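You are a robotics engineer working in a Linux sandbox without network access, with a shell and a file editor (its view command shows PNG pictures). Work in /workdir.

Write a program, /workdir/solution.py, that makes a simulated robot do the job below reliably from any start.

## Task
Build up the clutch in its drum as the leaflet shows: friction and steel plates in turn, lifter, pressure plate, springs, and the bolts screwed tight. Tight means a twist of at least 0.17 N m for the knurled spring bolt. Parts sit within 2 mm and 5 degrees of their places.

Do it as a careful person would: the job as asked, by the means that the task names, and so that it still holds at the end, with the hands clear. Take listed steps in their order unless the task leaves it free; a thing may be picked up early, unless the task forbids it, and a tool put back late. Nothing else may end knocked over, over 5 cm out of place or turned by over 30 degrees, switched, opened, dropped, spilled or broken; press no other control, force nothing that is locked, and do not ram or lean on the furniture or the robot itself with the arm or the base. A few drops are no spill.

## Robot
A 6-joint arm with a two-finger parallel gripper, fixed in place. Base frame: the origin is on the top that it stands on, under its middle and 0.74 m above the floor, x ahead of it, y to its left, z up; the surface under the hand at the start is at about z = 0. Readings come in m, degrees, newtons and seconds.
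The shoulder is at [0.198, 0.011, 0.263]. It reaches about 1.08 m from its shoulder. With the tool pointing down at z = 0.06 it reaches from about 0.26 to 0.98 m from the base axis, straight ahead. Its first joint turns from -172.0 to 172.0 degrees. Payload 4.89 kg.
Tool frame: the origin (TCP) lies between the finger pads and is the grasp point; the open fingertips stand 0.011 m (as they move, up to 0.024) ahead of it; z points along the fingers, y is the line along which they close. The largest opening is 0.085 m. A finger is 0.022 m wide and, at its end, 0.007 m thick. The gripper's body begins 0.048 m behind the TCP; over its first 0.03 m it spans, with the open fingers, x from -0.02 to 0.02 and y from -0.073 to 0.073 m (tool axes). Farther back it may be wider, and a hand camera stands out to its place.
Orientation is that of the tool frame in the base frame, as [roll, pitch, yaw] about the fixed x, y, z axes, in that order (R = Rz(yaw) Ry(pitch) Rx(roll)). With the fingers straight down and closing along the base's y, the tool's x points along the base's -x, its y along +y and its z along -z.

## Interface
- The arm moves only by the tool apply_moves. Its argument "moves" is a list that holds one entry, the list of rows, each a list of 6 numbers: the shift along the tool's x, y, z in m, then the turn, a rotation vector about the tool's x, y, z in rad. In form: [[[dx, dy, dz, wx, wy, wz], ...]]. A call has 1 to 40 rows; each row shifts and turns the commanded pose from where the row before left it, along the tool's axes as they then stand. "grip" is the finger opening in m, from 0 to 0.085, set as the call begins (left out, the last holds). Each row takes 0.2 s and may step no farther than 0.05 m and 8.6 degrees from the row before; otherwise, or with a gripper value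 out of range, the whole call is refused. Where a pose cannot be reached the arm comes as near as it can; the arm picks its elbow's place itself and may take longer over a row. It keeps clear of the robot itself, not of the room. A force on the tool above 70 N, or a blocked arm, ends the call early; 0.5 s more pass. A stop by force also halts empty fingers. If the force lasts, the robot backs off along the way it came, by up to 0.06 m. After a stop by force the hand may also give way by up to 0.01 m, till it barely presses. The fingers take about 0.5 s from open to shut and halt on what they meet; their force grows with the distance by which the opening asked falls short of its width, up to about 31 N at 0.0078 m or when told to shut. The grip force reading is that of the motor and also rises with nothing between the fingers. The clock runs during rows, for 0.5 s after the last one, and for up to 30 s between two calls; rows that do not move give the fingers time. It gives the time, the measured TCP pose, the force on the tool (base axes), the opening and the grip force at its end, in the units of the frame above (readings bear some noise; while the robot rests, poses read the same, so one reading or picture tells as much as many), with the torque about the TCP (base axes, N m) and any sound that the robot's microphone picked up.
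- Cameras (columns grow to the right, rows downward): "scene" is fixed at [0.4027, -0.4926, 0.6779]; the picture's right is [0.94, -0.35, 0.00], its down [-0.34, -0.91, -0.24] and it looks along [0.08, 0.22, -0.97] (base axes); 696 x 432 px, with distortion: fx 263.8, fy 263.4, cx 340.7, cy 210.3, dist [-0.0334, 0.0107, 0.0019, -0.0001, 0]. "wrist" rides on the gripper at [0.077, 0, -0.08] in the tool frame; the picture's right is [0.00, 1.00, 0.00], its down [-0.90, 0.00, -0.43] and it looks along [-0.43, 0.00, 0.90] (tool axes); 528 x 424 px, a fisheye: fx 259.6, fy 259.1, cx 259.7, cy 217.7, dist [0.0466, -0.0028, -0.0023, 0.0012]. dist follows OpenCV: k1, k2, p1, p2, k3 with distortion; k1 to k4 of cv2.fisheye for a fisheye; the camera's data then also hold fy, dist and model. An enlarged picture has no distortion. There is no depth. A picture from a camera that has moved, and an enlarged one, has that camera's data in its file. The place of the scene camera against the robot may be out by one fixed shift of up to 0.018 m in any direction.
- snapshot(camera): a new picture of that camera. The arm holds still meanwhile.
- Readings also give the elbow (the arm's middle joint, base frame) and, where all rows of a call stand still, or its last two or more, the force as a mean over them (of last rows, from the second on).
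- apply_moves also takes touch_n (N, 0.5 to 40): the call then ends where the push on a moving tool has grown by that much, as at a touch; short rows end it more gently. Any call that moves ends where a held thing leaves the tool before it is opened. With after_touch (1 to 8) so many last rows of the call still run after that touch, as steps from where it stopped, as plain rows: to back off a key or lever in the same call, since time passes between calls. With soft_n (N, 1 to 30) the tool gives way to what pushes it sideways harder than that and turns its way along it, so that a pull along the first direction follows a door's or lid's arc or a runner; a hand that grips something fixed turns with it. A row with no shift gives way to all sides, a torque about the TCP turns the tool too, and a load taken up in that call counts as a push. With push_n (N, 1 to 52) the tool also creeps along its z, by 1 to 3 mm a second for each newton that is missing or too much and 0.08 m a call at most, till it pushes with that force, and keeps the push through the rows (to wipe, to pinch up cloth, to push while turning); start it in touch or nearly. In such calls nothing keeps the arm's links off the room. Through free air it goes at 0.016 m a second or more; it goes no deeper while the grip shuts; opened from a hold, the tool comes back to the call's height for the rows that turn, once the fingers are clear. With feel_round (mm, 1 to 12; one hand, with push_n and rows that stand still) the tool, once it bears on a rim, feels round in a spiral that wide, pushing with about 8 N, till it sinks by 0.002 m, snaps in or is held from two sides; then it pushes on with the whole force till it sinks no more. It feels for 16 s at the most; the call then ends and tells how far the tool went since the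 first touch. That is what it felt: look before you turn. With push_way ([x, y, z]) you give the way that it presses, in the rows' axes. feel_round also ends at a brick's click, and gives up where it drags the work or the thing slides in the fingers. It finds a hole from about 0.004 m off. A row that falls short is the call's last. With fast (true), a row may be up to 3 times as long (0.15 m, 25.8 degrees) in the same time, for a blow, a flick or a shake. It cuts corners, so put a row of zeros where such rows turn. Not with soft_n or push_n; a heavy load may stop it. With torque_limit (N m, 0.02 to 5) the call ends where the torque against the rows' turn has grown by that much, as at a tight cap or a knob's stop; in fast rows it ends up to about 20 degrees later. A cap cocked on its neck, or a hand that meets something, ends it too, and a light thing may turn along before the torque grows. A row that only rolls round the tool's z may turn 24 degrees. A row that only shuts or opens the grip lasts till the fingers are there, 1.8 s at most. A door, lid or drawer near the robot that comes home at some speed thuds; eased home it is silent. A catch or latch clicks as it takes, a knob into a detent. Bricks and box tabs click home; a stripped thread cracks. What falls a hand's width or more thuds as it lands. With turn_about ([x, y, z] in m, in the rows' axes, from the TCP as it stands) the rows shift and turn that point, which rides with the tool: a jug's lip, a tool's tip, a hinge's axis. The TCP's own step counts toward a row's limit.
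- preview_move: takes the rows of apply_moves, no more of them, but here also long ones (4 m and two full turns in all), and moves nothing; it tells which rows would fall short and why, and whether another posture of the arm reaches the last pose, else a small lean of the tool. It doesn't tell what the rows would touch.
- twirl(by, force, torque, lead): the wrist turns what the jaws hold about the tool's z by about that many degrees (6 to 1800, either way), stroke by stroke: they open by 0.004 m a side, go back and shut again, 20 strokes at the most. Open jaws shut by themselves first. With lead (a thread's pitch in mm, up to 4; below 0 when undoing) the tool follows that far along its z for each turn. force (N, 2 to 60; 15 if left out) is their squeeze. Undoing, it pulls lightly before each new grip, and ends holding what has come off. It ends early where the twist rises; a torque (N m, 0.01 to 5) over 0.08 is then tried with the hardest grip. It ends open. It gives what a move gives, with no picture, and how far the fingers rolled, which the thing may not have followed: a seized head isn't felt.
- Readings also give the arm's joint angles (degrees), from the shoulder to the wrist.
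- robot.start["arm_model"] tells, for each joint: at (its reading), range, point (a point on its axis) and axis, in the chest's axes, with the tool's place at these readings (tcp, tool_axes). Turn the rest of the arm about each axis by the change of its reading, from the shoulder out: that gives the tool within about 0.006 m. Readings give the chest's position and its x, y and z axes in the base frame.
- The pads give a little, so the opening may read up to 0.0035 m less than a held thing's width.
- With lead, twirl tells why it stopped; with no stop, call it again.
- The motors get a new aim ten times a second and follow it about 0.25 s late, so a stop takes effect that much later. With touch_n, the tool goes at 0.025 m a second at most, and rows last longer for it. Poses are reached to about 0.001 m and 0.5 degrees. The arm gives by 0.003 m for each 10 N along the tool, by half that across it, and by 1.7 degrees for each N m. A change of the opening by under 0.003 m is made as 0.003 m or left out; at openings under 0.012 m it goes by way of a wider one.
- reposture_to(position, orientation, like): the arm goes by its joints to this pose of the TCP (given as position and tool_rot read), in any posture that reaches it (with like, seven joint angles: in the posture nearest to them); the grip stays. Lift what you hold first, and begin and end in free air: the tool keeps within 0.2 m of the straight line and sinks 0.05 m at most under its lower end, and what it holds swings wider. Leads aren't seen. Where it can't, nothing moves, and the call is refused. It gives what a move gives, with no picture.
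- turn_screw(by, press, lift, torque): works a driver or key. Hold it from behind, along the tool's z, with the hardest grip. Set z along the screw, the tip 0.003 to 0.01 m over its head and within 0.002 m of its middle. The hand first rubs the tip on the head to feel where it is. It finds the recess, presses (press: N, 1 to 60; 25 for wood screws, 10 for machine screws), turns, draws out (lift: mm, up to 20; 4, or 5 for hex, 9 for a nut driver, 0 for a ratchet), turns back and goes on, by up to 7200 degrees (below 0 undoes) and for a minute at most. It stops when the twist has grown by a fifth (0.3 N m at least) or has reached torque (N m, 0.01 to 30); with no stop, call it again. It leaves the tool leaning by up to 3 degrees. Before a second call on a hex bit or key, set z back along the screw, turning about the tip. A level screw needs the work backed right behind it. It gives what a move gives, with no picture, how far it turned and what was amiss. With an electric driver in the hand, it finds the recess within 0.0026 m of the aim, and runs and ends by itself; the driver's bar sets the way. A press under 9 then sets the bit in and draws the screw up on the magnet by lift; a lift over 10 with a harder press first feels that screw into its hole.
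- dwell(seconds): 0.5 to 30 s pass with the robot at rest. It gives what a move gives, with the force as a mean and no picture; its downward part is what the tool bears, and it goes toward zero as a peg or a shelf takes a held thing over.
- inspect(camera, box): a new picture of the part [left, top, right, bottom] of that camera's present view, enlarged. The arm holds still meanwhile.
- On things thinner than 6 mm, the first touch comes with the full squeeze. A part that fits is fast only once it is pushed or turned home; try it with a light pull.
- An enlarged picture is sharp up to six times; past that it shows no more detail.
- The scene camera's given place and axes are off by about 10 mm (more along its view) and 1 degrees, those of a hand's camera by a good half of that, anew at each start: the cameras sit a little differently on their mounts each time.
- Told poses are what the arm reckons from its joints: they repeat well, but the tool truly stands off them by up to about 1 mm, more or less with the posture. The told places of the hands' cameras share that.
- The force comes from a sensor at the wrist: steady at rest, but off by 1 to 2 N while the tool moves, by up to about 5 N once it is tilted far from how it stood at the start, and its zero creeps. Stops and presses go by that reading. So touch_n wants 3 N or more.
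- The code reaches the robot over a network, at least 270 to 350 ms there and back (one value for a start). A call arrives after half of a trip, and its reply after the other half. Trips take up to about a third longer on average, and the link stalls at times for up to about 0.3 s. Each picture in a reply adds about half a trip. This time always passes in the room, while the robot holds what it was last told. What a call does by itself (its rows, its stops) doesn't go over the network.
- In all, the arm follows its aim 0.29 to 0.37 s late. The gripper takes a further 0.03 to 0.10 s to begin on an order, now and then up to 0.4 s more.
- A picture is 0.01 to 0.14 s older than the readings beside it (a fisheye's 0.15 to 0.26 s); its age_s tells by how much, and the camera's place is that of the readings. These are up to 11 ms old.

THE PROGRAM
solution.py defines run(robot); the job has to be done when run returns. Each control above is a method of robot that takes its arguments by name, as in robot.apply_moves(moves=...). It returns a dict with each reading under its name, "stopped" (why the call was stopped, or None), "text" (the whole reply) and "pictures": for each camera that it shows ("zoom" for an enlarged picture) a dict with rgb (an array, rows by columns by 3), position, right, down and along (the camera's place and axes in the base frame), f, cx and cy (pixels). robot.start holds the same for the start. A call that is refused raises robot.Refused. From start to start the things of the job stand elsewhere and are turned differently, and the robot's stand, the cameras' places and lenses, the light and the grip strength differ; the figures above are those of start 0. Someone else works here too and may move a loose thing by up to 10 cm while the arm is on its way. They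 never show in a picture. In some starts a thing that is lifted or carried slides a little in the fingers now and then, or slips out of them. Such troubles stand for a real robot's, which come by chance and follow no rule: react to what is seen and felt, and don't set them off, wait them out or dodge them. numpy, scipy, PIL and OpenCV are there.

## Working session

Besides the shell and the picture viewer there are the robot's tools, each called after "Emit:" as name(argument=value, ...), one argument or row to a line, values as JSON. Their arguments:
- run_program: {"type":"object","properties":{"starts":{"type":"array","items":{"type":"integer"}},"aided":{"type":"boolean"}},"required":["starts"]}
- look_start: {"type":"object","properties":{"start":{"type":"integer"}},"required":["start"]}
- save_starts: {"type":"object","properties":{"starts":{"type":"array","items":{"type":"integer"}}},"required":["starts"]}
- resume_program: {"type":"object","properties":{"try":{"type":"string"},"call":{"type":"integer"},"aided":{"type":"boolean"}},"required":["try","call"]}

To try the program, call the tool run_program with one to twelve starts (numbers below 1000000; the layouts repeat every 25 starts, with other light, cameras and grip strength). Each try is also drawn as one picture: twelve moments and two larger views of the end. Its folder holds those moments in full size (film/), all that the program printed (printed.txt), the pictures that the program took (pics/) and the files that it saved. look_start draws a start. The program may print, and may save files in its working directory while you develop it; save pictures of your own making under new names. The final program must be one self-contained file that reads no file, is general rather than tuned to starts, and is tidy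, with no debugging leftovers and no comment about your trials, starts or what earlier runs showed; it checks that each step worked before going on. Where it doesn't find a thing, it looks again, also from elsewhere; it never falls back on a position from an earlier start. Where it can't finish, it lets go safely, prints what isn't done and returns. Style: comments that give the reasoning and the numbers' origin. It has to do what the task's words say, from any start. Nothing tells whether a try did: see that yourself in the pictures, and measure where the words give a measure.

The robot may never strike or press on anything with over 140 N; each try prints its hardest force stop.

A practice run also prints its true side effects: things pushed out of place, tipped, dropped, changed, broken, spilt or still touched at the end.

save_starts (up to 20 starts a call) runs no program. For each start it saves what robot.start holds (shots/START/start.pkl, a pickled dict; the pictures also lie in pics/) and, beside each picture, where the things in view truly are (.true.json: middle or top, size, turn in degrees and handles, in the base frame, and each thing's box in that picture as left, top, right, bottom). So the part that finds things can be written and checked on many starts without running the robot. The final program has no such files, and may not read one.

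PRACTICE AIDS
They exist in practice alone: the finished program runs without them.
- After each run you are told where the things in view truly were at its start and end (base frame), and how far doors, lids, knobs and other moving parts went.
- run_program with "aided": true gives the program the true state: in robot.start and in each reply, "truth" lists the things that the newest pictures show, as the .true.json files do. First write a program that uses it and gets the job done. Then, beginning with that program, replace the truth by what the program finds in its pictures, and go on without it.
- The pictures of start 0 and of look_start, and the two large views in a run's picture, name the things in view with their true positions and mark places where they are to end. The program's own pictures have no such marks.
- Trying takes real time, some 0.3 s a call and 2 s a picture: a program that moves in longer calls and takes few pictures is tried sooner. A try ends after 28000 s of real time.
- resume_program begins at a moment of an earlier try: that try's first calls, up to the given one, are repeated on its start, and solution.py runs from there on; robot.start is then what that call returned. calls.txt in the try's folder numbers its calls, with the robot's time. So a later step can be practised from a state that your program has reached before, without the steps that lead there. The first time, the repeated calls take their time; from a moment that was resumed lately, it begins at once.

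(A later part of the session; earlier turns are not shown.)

```bash
cd /workdir && cat src/50_things.py src/60_plan.py
```

```text
# ---------------------------------------------------------------------------------- the things

POSTS = spokes(3, 30)
POST_TOP, SHAFT_TOP, BASKET_TOP = 63.4, 51.5, 72.0


def drum_shape():
    """Base, gear, basket of eight two-faced fingers, hub, nut, hollow shaft and three posts."""
    solids = ([box(np.eye(4), (-85, 85), (-85, 85), (0, 8)), tube(np.eye(4), 75, 17, 30),
               tube(np.eye(4), 68, 8, 37), tube(np.eye(4), 47, 37, 57.4, bore=42.7),
               tube(np.eye(4), 13, 37, 44), tube(np.eye(4), 9.3, 37, SHAFT_TOP, bore=5)]
              + [tube(post, 5, 37, POST_TOP) for post in POSTS]
              + [tube(corner, 7.5, 8, 13) for corner in spokes(4, 104.6, 45 * DEG)]
              + [box(face, (64.3, 68.2), (-9.2, 9.2), (30, BASKET_TOP - 0.5))
                 for first in (-14.5, 14.5) for face in spokes(8, first=first * DEG)])
    finger = [polyline([(68.1, 10.3, BASKET_TOP), (63.9, 26.5, BASKET_TOP), (55.4, 40.9, BASKET_TOP)], 4),
              polyline([(65.2, 9.5, BASKET_TOP), (61.1, 25.3, BASKET_TOP), (52.8, 39.4, BASKET_TOP)], 4)]
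    nut = [corner[:3, 3] / MM + 44 * UP for corner in spokes(6, 15.2)]
    return Shape(solids, [rectangle(85, 85, 8, 4), copies(np.vstack(finger), spokes(8)),
                          polyline(nut, 2.5, closed=True), circle(9.3, SHAFT_TOP), circle(42.7, 57.4, 8),
                          copies(circle(2.95, POST_TOP, 1.2), POSTS)])


def friction_shape():
    """A ring with 24 linings and 8 tabs. Its frame, like the steel plate's, lies in its middle."""
    tab = polyline([(62, -6.5, 1.5), (68.5, -6.5, 1.5), (68.5, 6.5, 1.5), (62, 6.5, 1.5)])
    groove = np.vstack([polyline([(50, y, 1.75), (61, y, 1.75)], 3) for y in (-1, 1)])
    return Shape([tube(np.eye(4), 62, -1.75, 1.5, bore=49)]
                 + [box(spoke, (61, 68.5), (-6.5, 6.5), (-1.5, 1.5)) for spoke in spokes(8)],
                 [circle(49, 1.5, 4), circle(62.2, 1.5, 4), copies(np.vstack([tab, groove]), spokes(8))],
                 paint=(brownness, 50, 61))


def steel_shape():
    """A ring with 8 teeth inside."""
    tooth = polyline([(48.2, -5.2, 1), (45.5, -5.2, 1), (45.5, 5.2, 1), (48.2, 5.2, 1)], 1)
    bore = circle(48.5, 1, 4)
    between_teeth = abs(wrap(np.arctan2(bore[:, 1], bore[:, 0]), 45 * DEG)) > 7 * DEG
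    return Shape([tube(np.eye(4), 62, -1, 1, bore=48.5)]
                 + [box(spoke, (45.5, 49), (-5.2, 5.2), (-1, 1)) for spoke in spokes(8)],
                 [circle(62, 1, 4), bore[between_teeth], copies(tooth, spokes(8))], paint=(paleness, 50, 61))


def pressure_shape():
    """A disc that stands on three cups, with three ribs and a boss that holds a white bearing.
    Its frame lies in the disc's upper face, with a cup on its x."""
    body = [tube(np.eye(4), 61, -6.8, -0.4), tube(np.eye(4), 12.3, 0, 15)]
    rib = np.vstack([polyline([(20, y, 6.5), (44, y, 1.5)], 4) for y in (-1.2, 1.2)])
    return Shape(body + [tube(cup, 11, -17, -6) for cup in POSTS],
                 [circle(61.2, -0.4, 4), circle(61, -6.8, 4), circle(6.4, 16, 1.2), circle(11.1, 16.2, 1.5),
                  copies(circle(9.8, 0, 1.5), POSTS), copies(rib, spokes(3, first=np.pi))],
                 paint=(redness, 42, 58))


def turned_shape(profile, **looks):
    """A round part, from its profile: (radius, height) of each rim, from the bottom up."""
    steps = [(a, b) for a, b in zip(profile, profile[1:]) if a[1] < b[1]]
    solids = [tube(np.eye(4), min(a[0], b[0]), a[1], b[1]) for a, b in steps]
    barrels = [solid for solid, (a, b) in zip(solids, steps) if a[0] == b[0]]
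    return Shape(solids, [circle(*rim, 1.6) for rim in profile], barrels, **looks)


DRUM = drum_shape()
FRICTION_SHAPE, STEEL_SHAPE, PRESSURE_SHAPE = friction_shape(), steel_shape(), pressure_shape()
LIFTER_SHAPE = turned_shape([(3, -12.7), (4, -11.5), (4, -1.8), (10.4, -1.8), (10.4, 1.8), (5.9, 2.1), (5.9, 13.3),
                             (5, 14.4)], paint=(darkness, 0, 6))
SPRING_SHAPE = turned_shape([(8.25, -15), (8.25, 15)], paint=(yellowness, 0, 8), tone=yellowness, outline_only=True)
# Of a spring in its cup, only the flat end shows well.
SPRING_END = Shape([], [circle(8.4, 15, 1.2), circle(5.6, 15, 1.2)], tone=yellow_tone)
BOLT_SHAPE = turned_shape([(2, -27), (2.85, -25.7), (2.85, -6), (11.4, -6), (12, -5.4), (12, 4.8), (10.7, 6)],
                          paint=(yellowness, 0, 8), tone=brass_tone, outline_only=True)


def any_way(most=180):
    """Postures with the z axis all round, 15 degrees apart, up to that far from upright."""
    return [turn(z=heading) @ turn(y=tilt * DEG) for tilt in range(0, most + 1, 15)
            for heading in compass(max(1, round(24 * np.sin(tilt * DEG))))]


def sight_drum(view, guess):
    """The drum's pose from one picture alone, with its support. The drum is tall, so its look
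    changes with the place: the search is repeated from where it led."""
    pose = guess
    for half in (0.04, 0.012, 0.006):
        postures = [turn(z=yaw_of(pose) + angle * DEG) for angle in range(-9, 10, 3)]
        pose = max((next(slider(DRUM, view, pose[:3, 3] + lift * half * UP, half, 1.5 * MM)(postures), (0, pose))
                    for lift in (-0.3, 0, 0.3)), key=lambda place: place[0])[1]
    # Base and basket look the same after a quarter turn; the posts do not.
    poses = [fit(DRUM, pose @ quarter, [view], 4 * MM, (5, 5, 10, 1, 1, 3)) for quarter in spokes(4)]
    return max(((support(DRUM, pose, [view]), pose) for pose in poses), key=lambda place: place[0])


def calibrate(sightings):
    """From pairs of a view and the drum's pose in it: the one drum pose, and the camera's offset
    from its told place on the mount, that explain them all."""
    marks = DRUM.edges[::12, :3]
    first = level(sightings[0][1])

    def unpack(x):
        return shift(*x[:3] * MM) @ first @ turn(z=x[3] * DEG), shift(*x[4:7] * MM) @ turn(*x[7:] * DEG)

    def misses(x):
        drum, fix = unpack(x)
        seen = [(view.project(carry(drum, marks), view.told @ fix) - view.project(carry(pose, marks))).ravel()
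                for view, pose in sightings]
        # The drum stands on the bench; the mount is stated to be off by some 6 mm and 0.6 degrees.
        return np.concatenate(seen + [[drum[2, 3] / (0.3 * MM)], x[4:7] / 6, x[7:] / 0.6])

    return unpack(least_squares(misses, np.zeros(10), loss="soft_l1", f_scale=2.0).x)


class Fixture(Shape):
    """A thing that stays where it is. marks(x, y) tells, for offsets in mm, which regions of the
    bench should show a colour (True) and which should not (False) where it stands."""

    def __init__(self, name, solids, edges, marks, barrels=(), ribs=()):
        super().__init__(solids, edges, barrels)
        self.name, self.marks, self.ribs = name, marks, ribs

    def find(self, views, centre, solids):
        """Its best pose in pictures that each show some of the bench, as (support, pose)."""
        grid = level_grid(centre + 10 * MM * UP, 0.72, 4 * MM)
        # A place is read mostly from the picture that saw it from nearest by.
        weights = [view.shows(grid, solids) / np.linalg.norm(grid - view.eye, axis=-1) ** 12 for view in views]
        maps = {}

        def stencils(x, y):
            for region, colour, wanted in self.marks(x, y):
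                if colour not in maps:
                    total = sum(weight * view.read(colour, grid) for weight, view in zip(weights, views))
                    maps[colour] = [np.float32((share + 0.15) / (sum(weights) + 1))
                                    for share in (sum(weights) - total, total)]
                yield region, maps[colour][wanted]

        half = np.linalg.norm(self.edges[:, :2], axis=1).max() + 0.04
        poses = [fit(self, pose @ quarter, views, 10 * MM, (15, 15, 0.2, 0.1, 0.1, 4), solids)
                 for _, pose in itertools.islice(stencil_places(grid, stencils, half, compass(90)), 2)
                 for quarter in spokes(4)[:2 if self.ribs else 1]]
        return max(((support(self, pose, views, solids, MM), level(pose)) for pose in poses),
                   key=lambda place: place[0])


def leaflet_fixture():
    """A sheet 420 mm wide that leans back by 28 degrees; its frame lies in the middle of its foot,
    with y to the back."""
    sheet = shift(z=2 * MM) @ turn(x=62 * DEG)
    solids = [box(sheet, (-210, 210), (0, 302), (-150, 3))]
    edges = copies(polyline([(-210, 120, 3), (-210, 0, 3), (210, 0, 3), (210, 120, 3)], 8), [sheet])

    def marks(x, y):
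        return [((abs(x) < 205) & (y > 2) & (y < 14), paleness, True),
                ((abs(x) < 205) & (y > 2) & (y < 90), woodness, False),
                ((abs(x) < 205) & (y > -25) & (y < -5), woodness, True),
                ((abs(x) > 222) & (abs(x) < 260) & (y > -10) & (y < 14), paleness, False)]

    return Fixture("leaflet", solids, [edges], marks)


def stand_fixture():
    """A wooden board with four black sockets and three steel pegs."""
    sockets = [shift(x * MM, -25 * MM) for x in (-90, -30, 30, 90)]
    pegs = [shift(x * MM, 28 * MM) for x in (-60, 0, 60)]
    barrels = [tube(socket, 8.4, 8, 30) for socket in sockets] + [tube(peg, 3.6, 8, 16) for peg in pegs]
    edges = [rectangle(120, 50, 8, 8), copies(circle(8.4, 30), sockets), copies(circle(3.6, 16), pegs)]

    def marks(x, y):
        socket, peg = (np.min([np.hypot(x - at[0, 3] / MM, y - at[1, 3] / MM) for at in row], 0)
                       for row in (sockets, pegs))
        return [(socket < 7, darkness, True), (peg < 4, woodness, False), (peg < 4, darkness, False),
                ((peg > 8) & (peg < 20), woodness, True), ((socket > 18) & (socket < 30), woodness, True),
                ((socket > 18) & (socket < 30), darkness, False)]

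    return Fixture("stand", [box(np.eye(4), (-120, 120), (-50, 50), (0, 8))] + barrels, edges, marks, barrels)


def mat_fixture(length, width, ribs):
    """A dark mat (half sizes) with pairs of ribs along its x, on which the plates lie."""
    solids = ([box(np.eye(4), (-length, length), (-width, width), (0, 6))]
              + [box(np.eye(4), (3 - length, length - 3), (y - 2.5, y + 2.5), (6, 14)) for y in ribs])
    edges = [rectangle(length, width, 6, 8), copies(rectangle(length - 3, 2.5, 14, 12), [shift(y=y * MM) for y in ribs])]

    def marks(x, y):
        beyond = np.maximum(abs(x) - length, abs(y) - width)
        sides = [side & (beyond > 4) & (beyond < 20) for side in (x > length, x < -length, y > width, y < -width)]
        return ([((beyond > -14) & (beyond < -2), darkness, True), (beyond < 0, darkness, True)]
                + [(side, woodness, True) for side in sides])

    return Fixture("mat", solids, edges, marks, ribs=ribs)


LEAFLET, STAND = leaflet_fixture(), stand_fixture()
LOW_FIXTURES = [mat_fixture(166.5, 161.5, (-115, -53, 53, 115)), mat_fixture(81.5, 77.5, (-31, 31)), STAND]
# In the leaflet's frame: the back strip of the bench, where cans stand, and the wall.
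BACKGROUND = [box(np.eye(4), (-3000, 3000), (80, 200), (0, 230)), box(np.eye(4), (-3000, 3000), (160, 900), (0, 2000))]


# ------------------------------------------------------------------------------ grips and plans

# pose: the tool in the part's frame. width: the gap at which the fingers meet the part. entry, squeeze
# and release: the gaps asked for on the way in, to take hold, and to let go. berth: the least room
# that the hand needs. skew: how the tool stands turned from its pose till the fingers square the part up.
Grip = namedtuple("Grip", "pose width entry squeeze release cost berth skew", defaults=[np.eye(4)])
# A tool pose at a part, the wrist's side, and the direction of the straight way out.
Reach = namedtuple("Reach", "cost tool side way")
Move = namedtuple("Move", "cost grip pick place")
RUN_IN = 45 * MM


def pinch(pose, width, depth, cost, play=10, berth=0.8):
    """Fingers closing on something that wide, their tips depth past the pose's origin (mm)."""
    return Grip(pose @ shift(z=depth * MM - fingertip(width * MM)), width * MM, (width + play) * MM, 0,
                (width + play) * MM, cost, berth * MM)


def pinches(frame, width, length, cost=0.0, bulk=np.zeros((0, 3)), play=10):
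    """Grips across the frame's y, at every angle to its z, along which a pad touches the part for
    at most that length (mm). The more of that line lies well within the pad, the less the part
    can swivel. The fingers keep clear of the points in bulk."""
    line = np.linspace(-length / 2, length / 2, 15)[:, None] * UP * MM
    grips = []
    for pitch, aside, depth in itertools.product(compass(36), range(-9, 10, 3), (1.5, 3, 4.5, 7, 10)):
        pose = turn(y=pitch) @ shift(aside * MM)
        x, _, z = carry(inverse(pose), line).T / MM
        held = ramp(np.minimum(11 - abs(x), depth - z), 0, 3.5).mean()
        x, y, z = carry(inverse(frame @ pose), bulk[:, :3]).T / MM
        in_the_way = (abs(abs(y) - width / 2 - 9.1) < 9) & (abs(x) < 12) & (z < depth + 1)
        if held > 0.3 and not in_the_way.any():
            grips.append(pinch(frame @ pose, width, depth, cost + 0.6 / held, play))
    return grips


def barrel_grips(shape, radius, low, high, cost=0.0):
    return pinches(shift(z=(low + high) / 2 * MM), 2 * radius, high - low, cost, shape.edges)


def end_grips(low, high):
    """End to end: of use only to fetch a part out of a corner."""
    return [pinch(shift(z=(low + high) / 2 * MM) @ turn(x=side * DEG) @ shift(aside * MM), high - low, depth,
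                  2 + abs(aside) / 10 + 2 / depth)
            for side in (-90, 90) for aside in range(-9, 10, 3) for depth in (2, 4, 6)]


def askew(grips):
    """Closing pads swing a lying cylinder into line, so the hand may also come at it slantwise."""
    return [grip._replace(skew=turn(x=angle * DEG), entry=grip.entry + abs(angle) / 2 * MM, cost=grip.cost + abs(angle) / 30)
            for grip in grips if grip.cost < 1.35 for angle in (-33, -17, 17, 33)]


def spread_grips(width, top, yaws):
    """The basket leaves no room outside a plate, so the fingers spread inside its bore. Only
    their last 5 mm are thin enough to go in."""
    return [Grip(turn(z=yaw) @ FINGERS_DOWN @ shift(z=(4.7 - top) * MM - fingertip(width * MM)), width * MM,
                 (width - 9) * MM, OPEN, (width - 5) * MM, 0.0, 0.0) for yaw in yaws]


def wall_grips(underside):
    """A plate pinched by its 13 mm wall, between two tabs or teeth. The inner pad bears on the bore
    with its two edges alone, and both must reach below the plate: that allows a lean of 14 degrees.
    On a bare top, the fingertips have to go right down to the plate's underside."""
    wall = turn(z=22.5 * DEG) @ shift(y=55.3 * MM) @ FINGERS_DOWN
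    return ([pinch(wall @ side @ turn(y=lean * DEG), 13.3, 4.6 + abs(lean) / 30, 1.5 + (lean / 15) ** 4, 14, 0.3)
             for side in spokes(2) for lean in (0, 6, -6, 10, -10, 14, -14)]
            + [pinch(wall @ side, 13.3, underside, 4, 14, -1) for side in spokes(2)])


def boss_grips():
    """The pressure plate is held by its boss, clear of its face and of the ribs that run up to it."""
    bulk = np.vstack([copies(polyline([(12, 0, 8), (32, 0, 4)]), spokes(3, first=np.pi))]
                     + [circle(radius, 0.5) for radius in (16, 24)])
    return [grip for spoke in spokes(12)[:4] for grip in pinches(spoke @ shift(z=10 * MM), 24.2, 10, 0, bulk, 12)]


class Kind:
    """A kind of part. postures: those to look for; same: the turns that leave it looking the same;
    rests: how it lies on a flat top; grips: those to fit it with; fetch: more grips, with which a
    part that lies awkwardly is first laid somewhere better."""

    def __init__(self, name, count, shape, postures, same, rests, grips, fetch=()):
        self.name, self.count, self.shape, self.postures = name, count, shape, postures
        self.same, self.rests, self.grips, self.all_grips = np.array(same), rests, grips, grips + list(fetch)
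        self.size = np.linalg.norm(shape.edges[:, :3], axis=1).max()
        self.small = self.size < 0.04
        self.spheres = np.pad(shape.edges[::len(shape.edges) // 60, :3], ((0, 0), (0, 1)))

    def agrees(self, seen, seat):
        """Whether a part seen in this pose is in that seat. Within a seat's own play and the error of
        sight it can only be fully home; one that hangs on something is 8 mm higher or more."""
        tilt = min(tilt_of(seen @ same) for same in self.same)
        far, slant = (4.5, 10) if self.small else (2.3, 2.5)
        return apart(seen, seat)[0] < far * MM and tilt < slant * DEG


def lying(height, tilt=0):
    return shift(z=height * MM) @ turn(y=tilt * DEG)


FRICTION = Kind("friction plate", 3, FRICTION_SHAPE, spokes(120)[:15], spokes(8), [lying(1.75)],
                spread_grips(81.5, 1.5, compass(48)[:6]), wall_grips(1.75))
# The flat backs of the pads on two teeth square a steel plate up.
STEEL = Kind("steel plate", 2, STEEL_SHAPE, spokes(120)[:15], spokes(8), [lying(1)], spread_grips(77, 1, [0]), wall_grips(1))
PRESSURE = Kind("pressure plate", 1, PRESSURE_SHAPE, spokes(72)[:24], spokes(3), [lying(17)], boss_grips())
LIFTER = Kind("lifter", 1, LIFTER_SHAPE, any_way(), spokes(24), [lying(12.7), lying(10.4, 110)],
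              barrel_grips(LIFTER_SHAPE, 5.9, 3, 13.3) + barrel_grips(LIFTER_SHAPE, 10.4, -1.8, 1.8, 1),
              barrel_grips(LIFTER_SHAPE, 4, -11.5, -3.5, 1) + end_grips(-12.7, 14.4))
SPRING = Kind("spring", 3, SPRING_SHAPE, any_way(90), spokes(24) + [spoke @ turn(x=np.pi) for spoke in spokes(24)],
              [lying(8.25, 90)], barrel_grips(SPRING_SHAPE, 8.25, -1, 15, 0.1) + barrel_grips(SPRING_SHAPE, 8.25, -8, 8),
              end_grips(-15, 15) + askew(barrel_grips(SPRING_SHAPE, 8.25, -8, 8)))
BOLT = Kind("bolt", 3, BOLT_SHAPE, any_way(), spokes(24), [lying(12, 90)], barrel_grips(BOLT_SHAPE, 12, -5.4, 4.8),
            barrel_grips(BOLT_SHAPE, 2.85, -25, -9, 1.5) + end_grips(-27, 6))
KINDS = [FRICTION, STEEL, PRESSURE, SPRING, BOLT, LIFTER]


class Site:
    """A place where a part is taken up or set down, and how well the hand gets at it there.
    cost (grips x ways to hold the hand) is a first, hopeful rating till refine is called."""

    def __init__(self, arm, kind, pose, grips, solids, taking=False, seat=False):
        self.arm, self.kind, self.grips, self.solids, self.seat = arm, kind, grips, solids, seat
        self.refined = np.zeros(len(grips), bool)
        self.gaps = np.array([grip.entry if taking else grip.release for grip in grips])
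        self.berths = np.array([grip.berth for grip in grips])
        self.sides = np.repeat([1, -1], len(kind.same))
        self.frames = pose @ np.tile(kind.same, (2, 1, 1))
        self.hands = np.array([grip.skew @ grip.pose if taking else grip.pose for grip in grips])
        # Best is an upright hand whose fingers close level, with no joint near its limit.
        tipped, upward = (self.hands[:, :3, axis] @ self.frames[:, 2, :3].T for axis in (1, 2))
        lean = np.arccos(-upward.clip(-1, 1))
        self.cost = np.where(lean < 68 * DEG, 0.3 * (lean / (50 * DEG)) ** 4 + 2 * abs(tipped) + 0.8 * (self.sides < 0), np.inf)
        widths = np.array([grip.width for grip in grips])
        for width in set(widths):
            live = np.argwhere(np.isfinite(self.cost) & (widths == width)[:, None])
            for batch in np.array_split(live, len(live) // 8000 + 1):
                self.cost[tuple(batch.T)] += self.rough_cost(*batch.T, width)

    def tools(self, indices, ways):
        return self.frames[ways] @ self.hands[indices]

    def rough_cost(self, indices, ways, width):
        """Rates grips of one width by the joints, the fingertips and some of the hand's body."""
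        tools, kin = self.tools(indices, ways), self.arm.kin
        cost = np.nan_to_num(0.5 * ramp(kin.spare(kin.joints(tools, self.sides[ways])), 12 * DEG, 0), nan=np.inf)
        tips = np.array([(x * PAD_HALF_WIDTH, y * (width / 2 + 3.5 * MM * (1 + back)), fingertip(width), 0)
                         for x, y, back in CORNERS])
        for spheres in (tips, HAND_BODY[1::4]):
            live = np.flatnonzero(np.isfinite(cost))
            room = room_round(place_spheres(tools[live], spheres), self.solids, MM)
            cost[live[room < self.berths[indices[live]]]] = np.inf
        return cost

    def room(self, tools, sides, gap):
        return self.arm.room(tools, self.arm.kin.joints(tools, sides), gap, self.solids, enough=5 * MM)

    def refine(self, indices):
        """Rates these grips with the whole arm. The fingertips must come close to what the part
        lies on, so the room to spare at their sides is judged 4 mm higher."""
        fresh = np.isin(np.arange(len(self.grips)), indices) & ~self.refined
        self.refined |= fresh
        for gap in set(self.gaps[fresh]):
            live = np.nonzero(np.isfinite(self.cost) & (fresh & (self.gaps == gap))[:, None])
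            room, higher = (self.room(shift(z=up) @ self.tools(*live), self.sides[live[1]], gap) for up in (0, 4 * MM))
            self.cost[live] += np.where(np.minimum(room, higher) < self.berths[live[0]], np.inf,
                                        1.5 * ramp(higher, 5 * MM, 0) ** 2 + 0.7 * ramp(room, 1.5 * MM, 0))

    def reach(self, index):
        """The best Reach for a grip that has a straight way in and out; None if none has."""
        self.refine([index])
        load = place_spheres(inverse(self.grips[index].pose)[None], self.kind.spheres)[0]
        for which in np.argsort(self.cost[index])[:np.isfinite(self.cost[index]).sum()][:4]:
            tool, side = self.tools(index, which), self.sides[which]
            back = -tool[:3, 2]
            for way in unit([UP] if self.seat else [UP, UP + back, back] + [back + at[:3, 0] / 2 for at in spokes(6)]):
                poses = np.array([shift(*way * out) @ tool for out in np.linspace(0, RUN_IN, 10)])
                # Neither the hand nor the part may come closer to anything than it is at the site.
                hand = self.room(poses, side, self.gaps[index])
                part = room_round(place_spheres(poses, load), [] if self.seat else self.solids)
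                if hand.min() > min(hand[0], 3 * MM) - 0.5 * MM and part.min() > min(part[0], 0) - 0.5 * MM:
                    return Reach(self.cost[index, which], tool, side, way)
        return None


def plan_move(pick, place):
    """The cheapest Move between two sites, or None. Grips are tried in the order of their first rating."""
    own = np.array([grip.cost for grip in pick.grips])

    def totals():
        return own + pick.cost.min(1) + place.cost.min(1)

    hoped, best = totals(), Move(np.inf, None, None, None)
    order = np.argsort(hoped)[:np.isfinite(hoped).sum()]
    for first in range(0, len(order), 40):
        batch = order[first:first + 40]
        if hoped[batch[0]] > best.cost - 0.15:
            break
        pick.refine(batch)
        place.refine(batch[totals()[batch] < best.cost])
        for index in batch[np.argsort(totals()[batch])]:
            if totals()[index] < best.cost:
                ends = pick.reach(index), place.reach(index)
                if all(ends) and own[index] + ends[0].cost + ends[1].cost < best.cost:
                    best = Move(own[index] + ends[0].cost + ends[1].cost, pick.grips[index], *ends)
    return best if best.grip else None
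```

```bash
cd /workdir && cat src/70_bench.py
```

```text
# ----------------------------------------------------------------------------------- the bench

class Part:
    def __init__(self, kind, pose):
        self.kind, self.pose = kind, pose

    @property
    def centre(self):
        return self.pose[:3, 3]

    @property
    def solids(self):
        return self.kind.shape.at(self.pose)


def slanted(heading, slope):
    return (turn(z=heading) @ turn(y=slope))[:3, 2]


class Bench:
    """What is known of the bench: the drum, the fixtures and the parts, loose or fitted."""

    # A thing counts as found when the pictures show this share of its edges; other things that
    # happen to look like it reach about 0.4.
    FOUND = 0.55

    def __init__(self, arm, camera):
        self.arm, self.camera = arm, camera
        self.drum = self.leaflet = None
        self.fixtures = {}
        self.loose, self.fitted = [], []

    def fixed(self):
        solids = ROBOT_STAND + [BENCH_TOP]
        if self.leaflet is None:
            # Till the leaflet is found, anything round the robot may be as high as it is.
            return solids + [tube(np.eye(4), 3000, 0, 270, bore=300)]
        solids += DRUM.at(self.drum) + [solid.moved(self.leaflet) for solid in LEAFLET.solids + BACKGROUND]
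        return solids + [solid for fixture, pose in self.fixtures.items() for solid in fixture.at(pose)]

    def solids(self, but=None):
        return self.fixed() + [solid for part in self.loose + self.fitted if part is not but for solid in part.solids]

    def missing(self, kind):
        return kind.count - sum(part.kind is kind for part in self.loose + self.fitted)

    def survey(self):
        self.find_drum()
        views = list(self.sweep(self.cells()))
        for fixture in LOW_FIXTURES:
            share, pose = fixture.find(views, self.drum[:3, 3], self.fixed())
            if share > 0.35:
                self.fixtures[fixture] = pose
        self.gather(views)
        # A part that has not been found might lie on one that is about to be lifted.
        self.search(KINDS)

    def hover(self, point, roll):
        """Holds the hand upright over the point, above everything, with its last joint at this angle."""
        arm, pose = self.arm, shift(*point[:2], 0.34) @ FINGERS_DOWN
        for q in arm.kin.joints([pose @ side for side in spokes(2)], 1):
            if arm.travel(arm.kin.poses(np.r_[q[:5], roll])[0], 1, self.fixed(), OPEN):
                return True
        return False

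    def drum_leads(self):
        """Places to look for the drum: from the scene camera, then from the hand's, held all round."""
        robot = self.arm.robot
        rows, columns = np.shape(robot.start["pictures"]["scene"]["rgb"])[:2]
        view = View(robot.inspect(camera="scene", box=[0, 0, columns - 1, rows - 1])["pictures"]["zoom"])
        yield from itertools.islice(drum_guesses(view), 1)
        for heading in (0, 45, 90, -45, -90):
            point = slanted(heading * DEG, 90 * DEG) * 0.55
            if self.hover(point, 0):
                guesses = drum_guesses(self.camera.shoot(point, 0.5))
                yield from (guess for guess in itertools.islice(guesses, 1) if guess[0] > 0.1)

    def find_drum(self):
        """Finds the drum and the leaflet. Seeing the drum with the hand turned four ways, and then
        from close by, also tells where the camera truly sits on its mount."""
        arm, camera = self.arm, self.camera
        arm.line(shift(z=max(0.34 - arm.pose[2, 3], 0)) @ arm.pose, 0.02)
        for _, guess in self.drum_leads():
            wide, sightings = [], []
            for roll in np.sign(arm.q[5] or 1) * np.array([135, 45, -45, -135]) * DEG:
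                if self.hover(guess[:3, 3], roll):
                    wide.append(camera.shoot(guess[:3, 3], 0.5))
                    view = camera.shoot(guess[:3, 3] + 0.03 * UP, 0.14)
                    share, pose = sight_drum(view, guess)
                    sightings += [(view, pose)] * int(share > self.FOUND)
            if len(sightings) > 1:
                break
        else:
            raise Trouble("the drum was not found")
        self.drum, camera.fix = calibrate(sightings)
        for view in wide:
            view.pose = view.told @ camera.fix
        self.find_leaflet(wide)
        for heading, slope in zip(compass(4), (0, 24, 24, 24)):
            camera.go_see(self.drum[:3, 3] + 0.075 * UP, 0.2, self.fixed(), slanted(heading, slope * DEG))
            view = camera.shoot(self.drum[:3, 3] + 0.03 * UP, 0.12)
            pose = fit(DRUM, self.drum, [view], 4 * MM, (5, 5, 5, 1, 1, 1))
            sightings += [(view, pose)] * int(support(DRUM, pose, [view]) > self.FOUND)
        self.drum, camera.fix = calibrate(sightings)

    def find_leaflet(self, views):
        """Seeks it in these pictures, and failing that in more from all round the drum."""
        for aside in spokes(5, 200):
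            share, pose = LEAFLET.find(views, self.drum[:3, 3], ROBOT_STAND + DRUM.at(self.drum))
            if share > self.FOUND:
                self.leaflet = pose
                return
            point = (self.drum @ aside)[:3, 3]
            if self.hover(point, 0):
                views = views + [self.camera.shoot(point, 0.5)]
        raise Trouble("the leaflet was not found, so the arm cannot keep clear of it")

    def cells(self):
        """Points 20 mm apart over the work area: 1.2 by 0.6 m before the leaflet, as far as the arm reaches."""
        local = level_grid(15 * MM * UP, 0.58, 0.02).reshape(-1, 3)
        cells = carry(self.leaflet, local[(local[:, 1] > -0.59) & (local[:, 1] < 0.07)])
        return cells[(np.linalg.norm((cells - self.arm.kin.foot)[:, :2], axis=1) < 1.1) & (clearance(cells, self.fixed()) > 0)]

    def sweep(self, cells, wish=UP, distance=0.34):
        """Yields pictures that between them show these points, each aimed where most is unseen."""
        unseen, targets = cells, cells[::7]
        while len(targets):
            gain = (np.linalg.norm(targets[:, None] - unseen, axis=-1) < distance / 2).sum(1)
            if gain.max() < 8:
                return
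            target = targets[gain.argmax()]
            targets = targets[np.linalg.norm(targets - target, axis=1) > distance / 3]
            if self.camera.go_see(target, distance, self.solids(), wish):
                view = self.camera.shoot(target, 0.55 * distance)
                unseen = unseen[~view.shows(unseen, self.fixed()) | (np.linalg.norm(unseen - target, axis=1) > distance)]
                yield view

    def hints(self, kind, views):
        """Points where a part of this kind may lie, likeliest first."""
        known = self.loose + self.fitted
        screens = self.fixed() + [ROBOT_COLUMN] + [solid for part in known if part.kind is PRESSURE for solid in part.solids]
        found, dark, plates = [], [], [part.solids[0] for part in known if not part.kind.small]
        if kind is LIFTER:
            # It is as dark as the mats, the stand's sockets and the shadows of the small parts.
            mats = [fixture.at(pose)[0] for fixture, pose in self.fixtures.items() if fixture.ribs]
            dark = mats + [socket.moved(pose) for fixture, pose in self.fixtures.items() for socket in fixture.barrels[:4]]
            dark += [tube(shift(*part.centre), 18, -12, -8) for part in known if part.kind.small]
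            postures = [np.eye(4)] + [spoke @ turn(y=tilt_of(kind.rests[1])) for spoke in spokes(12)]
            # A plain outline scores about 0.25, a plain patch 0.9.
            found = [(3.7 * score, point) for view in views for score, point in outlines(kind.shape, postures, view, mats)]
        found += [hint for view in views for hint in spots(kind.shape, view, screens, dark, plates)]
        cells = self.cells()
        return [point for _, point in sorted(found, key=lambda hint: -hint[0])
                if np.linalg.norm((cells - point)[:, :2], axis=1).min() < 0.08]

    def gather(self, views):
        """Looks closely at the likely places in these pictures till no part is missing."""
        for kinds in ([FRICTION], [STEEL], [PRESSURE], [SPRING, BOLT], [LIFTER]):
            tried, misses = [], 0
            for point in self.hints(kinds[0], views) if sum(map(self.missing, kinds)) else ():
                if not sum(map(self.missing, kinds)) or misses > 6:
                    break
                known = [part.centre for part in self.loose if part.kind.small == kinds[0].small]
                if all(np.linalg.norm((point - other)[:2]) > kinds[0].size for other in tried + known):
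                    tried.append(point)
                    misses += self.examine([kind for kind in kinds if self.missing(kind)], point) is None

    def examine(self, kinds, point):
        """Looks at a point from two sides. A new part of one of these kinds there is noted and returned."""
        small = kinds[0].small
        for _ in range(2):
            views = []
            for _ in range(2):
                if not self.camera.go_see(point, 0.18 if small else 0.22, self.solids(), UP, [view.eye - point for view in views]):
                    return None
                views.append(self.camera.shoot(point, 0.045 if small else 0.095))
            places, pitch = [], (0.8 if small else 1.1) * MM
            screens = DRUM.at(self.drum)[1:] + [solid for part in self.fitted for solid in part.solids]
            for kind in kinds:
                first = locate(kind.shape, kind.postures, views, point, 0.02, pitch, screens, [BENCH_TOP])
                again = locate(kind.shape, kind.postures, views, first[1][:3, 3], 0.012, pitch, screens, [BENCH_TOP])
                places += [(*first, kind), (*again, kind)]
            share, pose, kind = max(places, key=lambda place: place[0])
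            off = np.linalg.norm(pose[:3, 3] - point)
            if not (0.015 < off < 0.06 and share > 0.3):
                break
            point = pose[:3, 3]
        known = (any(part.kind.small == small and apart(part.pose, pose)[0] < 9 * MM for part in self.loose)
                 or any(part.kind is kind and apart(part.pose, pose)[0] < 4 * MM for part in self.fitted))
        if share < self.FOUND or known or (small and clearance(pose[:3, 3], self.fixed() + screens) < MM):
            return None
        self.loose.append(Part(kind, self.at_rest(kind, pose)))
        return self.loose[-1]

    def at_rest(self, kind, pose):
        """A fitted pose is up to 4 degrees off; it is made exact where the part plainly lies on a
        flat top: a mat's ribs, the stand or the drum's base, a mat, or the bench."""
        pose = along(pose[:3, 3], pose[:3, 2]) if kind.small else pose
        feet = pose[None, :3, 3] if kind.small or kind is PRESSURE else carry(pose, circle(55, 0)[:, :3])
        for top, rest in itertools.product(np.array([14, 8, 6, 0]) * MM, kind.rests):
            flat = shift(*pose[:2, 3], top) @ turn(z=yaw_of(pose)) @ rest
            far, turned = apart(flat, pose)
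            if far < 2 * MM and turned < (5 if kind.small else 3.5) * DEG:
                if clearance(feet * [1, 1, 0] + (top - MM) * UP, self.fixed()).min() < 0:
                    return shift(z=(pose[2, 3] - flat[2, 3]) / 3) @ flat
        return pose

    def confirm(self, part):
        """Whether the part still lies where it was seen."""
        shape, others = part.kind.shape, self.solids(part)
        view = self.camera.shoot(part.centre, part.kind.size + 0.02)
        sight = along(view.eye, unit(part.centre - view.eye))
        pose = fit(shape, part.pose, [view], 4 * MM, (4, 4, 0.25, 2, 2, 6), others, sight)
        far, turned = apart(pose, part.pose)
        say('    confirm', round(support(shape, pose, [view], others), 2), round(far / MM, 1), round(turned / DEG, 1))
        return support(shape, pose, [view], others) > 0.42 and far < 2.2 * MM and turned < 7 * DEG

    def in_drum(self, part):
        return beside(part.pose, self.drum) < 0.065 and part.centre[2] > 0.037

    def look_in(self):
        """Pictures of the drum's inside, from two sides."""
        middle, views = self.drum[:3, 3] + 0.065 * UP, []
        for _ in range(2):
            if not self.camera.go_see(middle + 0.02 * UP, 0.17, self.solids(), UP, [view.eye - middle for view in views]):
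                raise Trouble("the camera does not get a look into the drum")
            views.append(self.camera.shoot(middle, 0.078))
        return views

    def sits(self, part, views):
        """Whether the pictures show the part in the seat where it is supposed to be."""
        shape, others = SPRING_END if part.kind is SPRING else part.kind.shape, self.solids(part)
        pose = fit(shape, part.pose, views, 3 * MM, (3, 3, 3, 4, 4, 4), others)
        share = support(shape, pose, views, others)
        say('    sits', part.kind.name, round(share, 2), P(inverse(part.pose) @ pose), truth_err(part.kind, part.pose))
        # Half of a spring's end may be lost in glare, while an empty cup shows nothing like it.
        return share > (0.3 if part.kind is SPRING else 0.5) and part.kind.agrees(pose, part.pose)

    def review(self):
        """Looks at the top part on the drum's axis and on each post; returns those not in their places."""
        views = self.look_in()
        return [part for index, part in enumerate(self.fitted)
                if all(beside(part.pose, other.pose) > 0.015 for other in self.fitted[index + 1:] + self.loose)
                and not self.sits(part, views)]

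    def blocker(self, part):
        """A loose part that lies on this one, or leans or stands so close that lifting would upset it."""
        for other in self.loose:
            if other.kind.small > part.kind.small or other.centre[2] > part.centre[2] + (0.008 if part.kind.small else MM):
                points = carry(other.pose, other.kind.spheres[:, :3])[:, None] - np.arange(0, 0.03, 0.002)[:, None] * UP
                if clearance(points, part.solids).min() < 2 * MM:
                    return other
        return None

    def parking(self, part):
        """Yields, for free places well within reach, the poses in which the part could be laid there."""
        kind = part.kind
        others = [solid for solid in self.solids(part) if solid is not BENCH_TOP]
        if kind in (FRICTION, STEEL):
            places = [pose @ shift(x, y * MM, 14 * MM) for mat, pose in self.fixtures.items()
                      for y in np.reshape(mat.ribs, (-1, 2)).mean(1)
                      for x in np.linspace(-1, 1, 11) * (mat.edges[:, 0].max() - 0.07)]
            places = [place for place in places
                      if all(beside(place, other.pose) > other.kind.size + 0.08 for other in self.loose if other is not part)]
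            cramped, headings = np.zeros(len(places)), spokes(48)[:6]
        else:
            # Near the drum the bench top is sure to go on.
            places = [shift(*cell[:2]) for cell in self.cells()
                      if np.linalg.norm(carry(inverse(self.drum), cell) / [0.24, 0.4, 1]) < 1]
            room = clearance([place[:3, 3] + 5 * MM * UP for place in places], others, kind.size + 0.09)
            cramped = np.where(room > kind.size + 0.02, -6 * room, np.inf)
            headings = spokes(8 if kind.small else 1)
        cost = cramped + [abs(beside(place, shift(*self.arm.kin.foot)) - 0.55) + 0.2 * beside(place, part.pose) for place in places]
        while np.isfinite(cost).any():
            best = places[cost.argmin()]
            yield [best @ heading @ rest for rest in kind.rests for heading in headings]
            cost[[beside(place, best) < 0.08 for place in places]] = np.inf

    def find_again(self, kind, point):
        """Looks for a part that is no longer where it was: there first, then round about."""
        if self.examine([kind], point) is None:
            cells = self.cells()
            self.gather(list(self.sweep(cells[np.linalg.norm(cells - point, axis=1) < 0.17])))

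    def search(self, kinds):
        """Looks for missing parts of these kinds everywhere: from above, and from three sides."""
        for wish in [UP] + [slanted(heading, 30 * DEG) for heading in compass(3)]:
            if any(map(self.missing, kinds)):
                views = list(self.sweep(self.cells(), wish, 0.3))
                mouth = self.drum[:3, 3] + (BASKET_TOP + 6) * MM * UP
                if self.camera.go_see(mouth, 0.22, self.solids(), wish):
                    views.append(self.camera.shoot(mouth, 0.09))
                self.gather(views)
```

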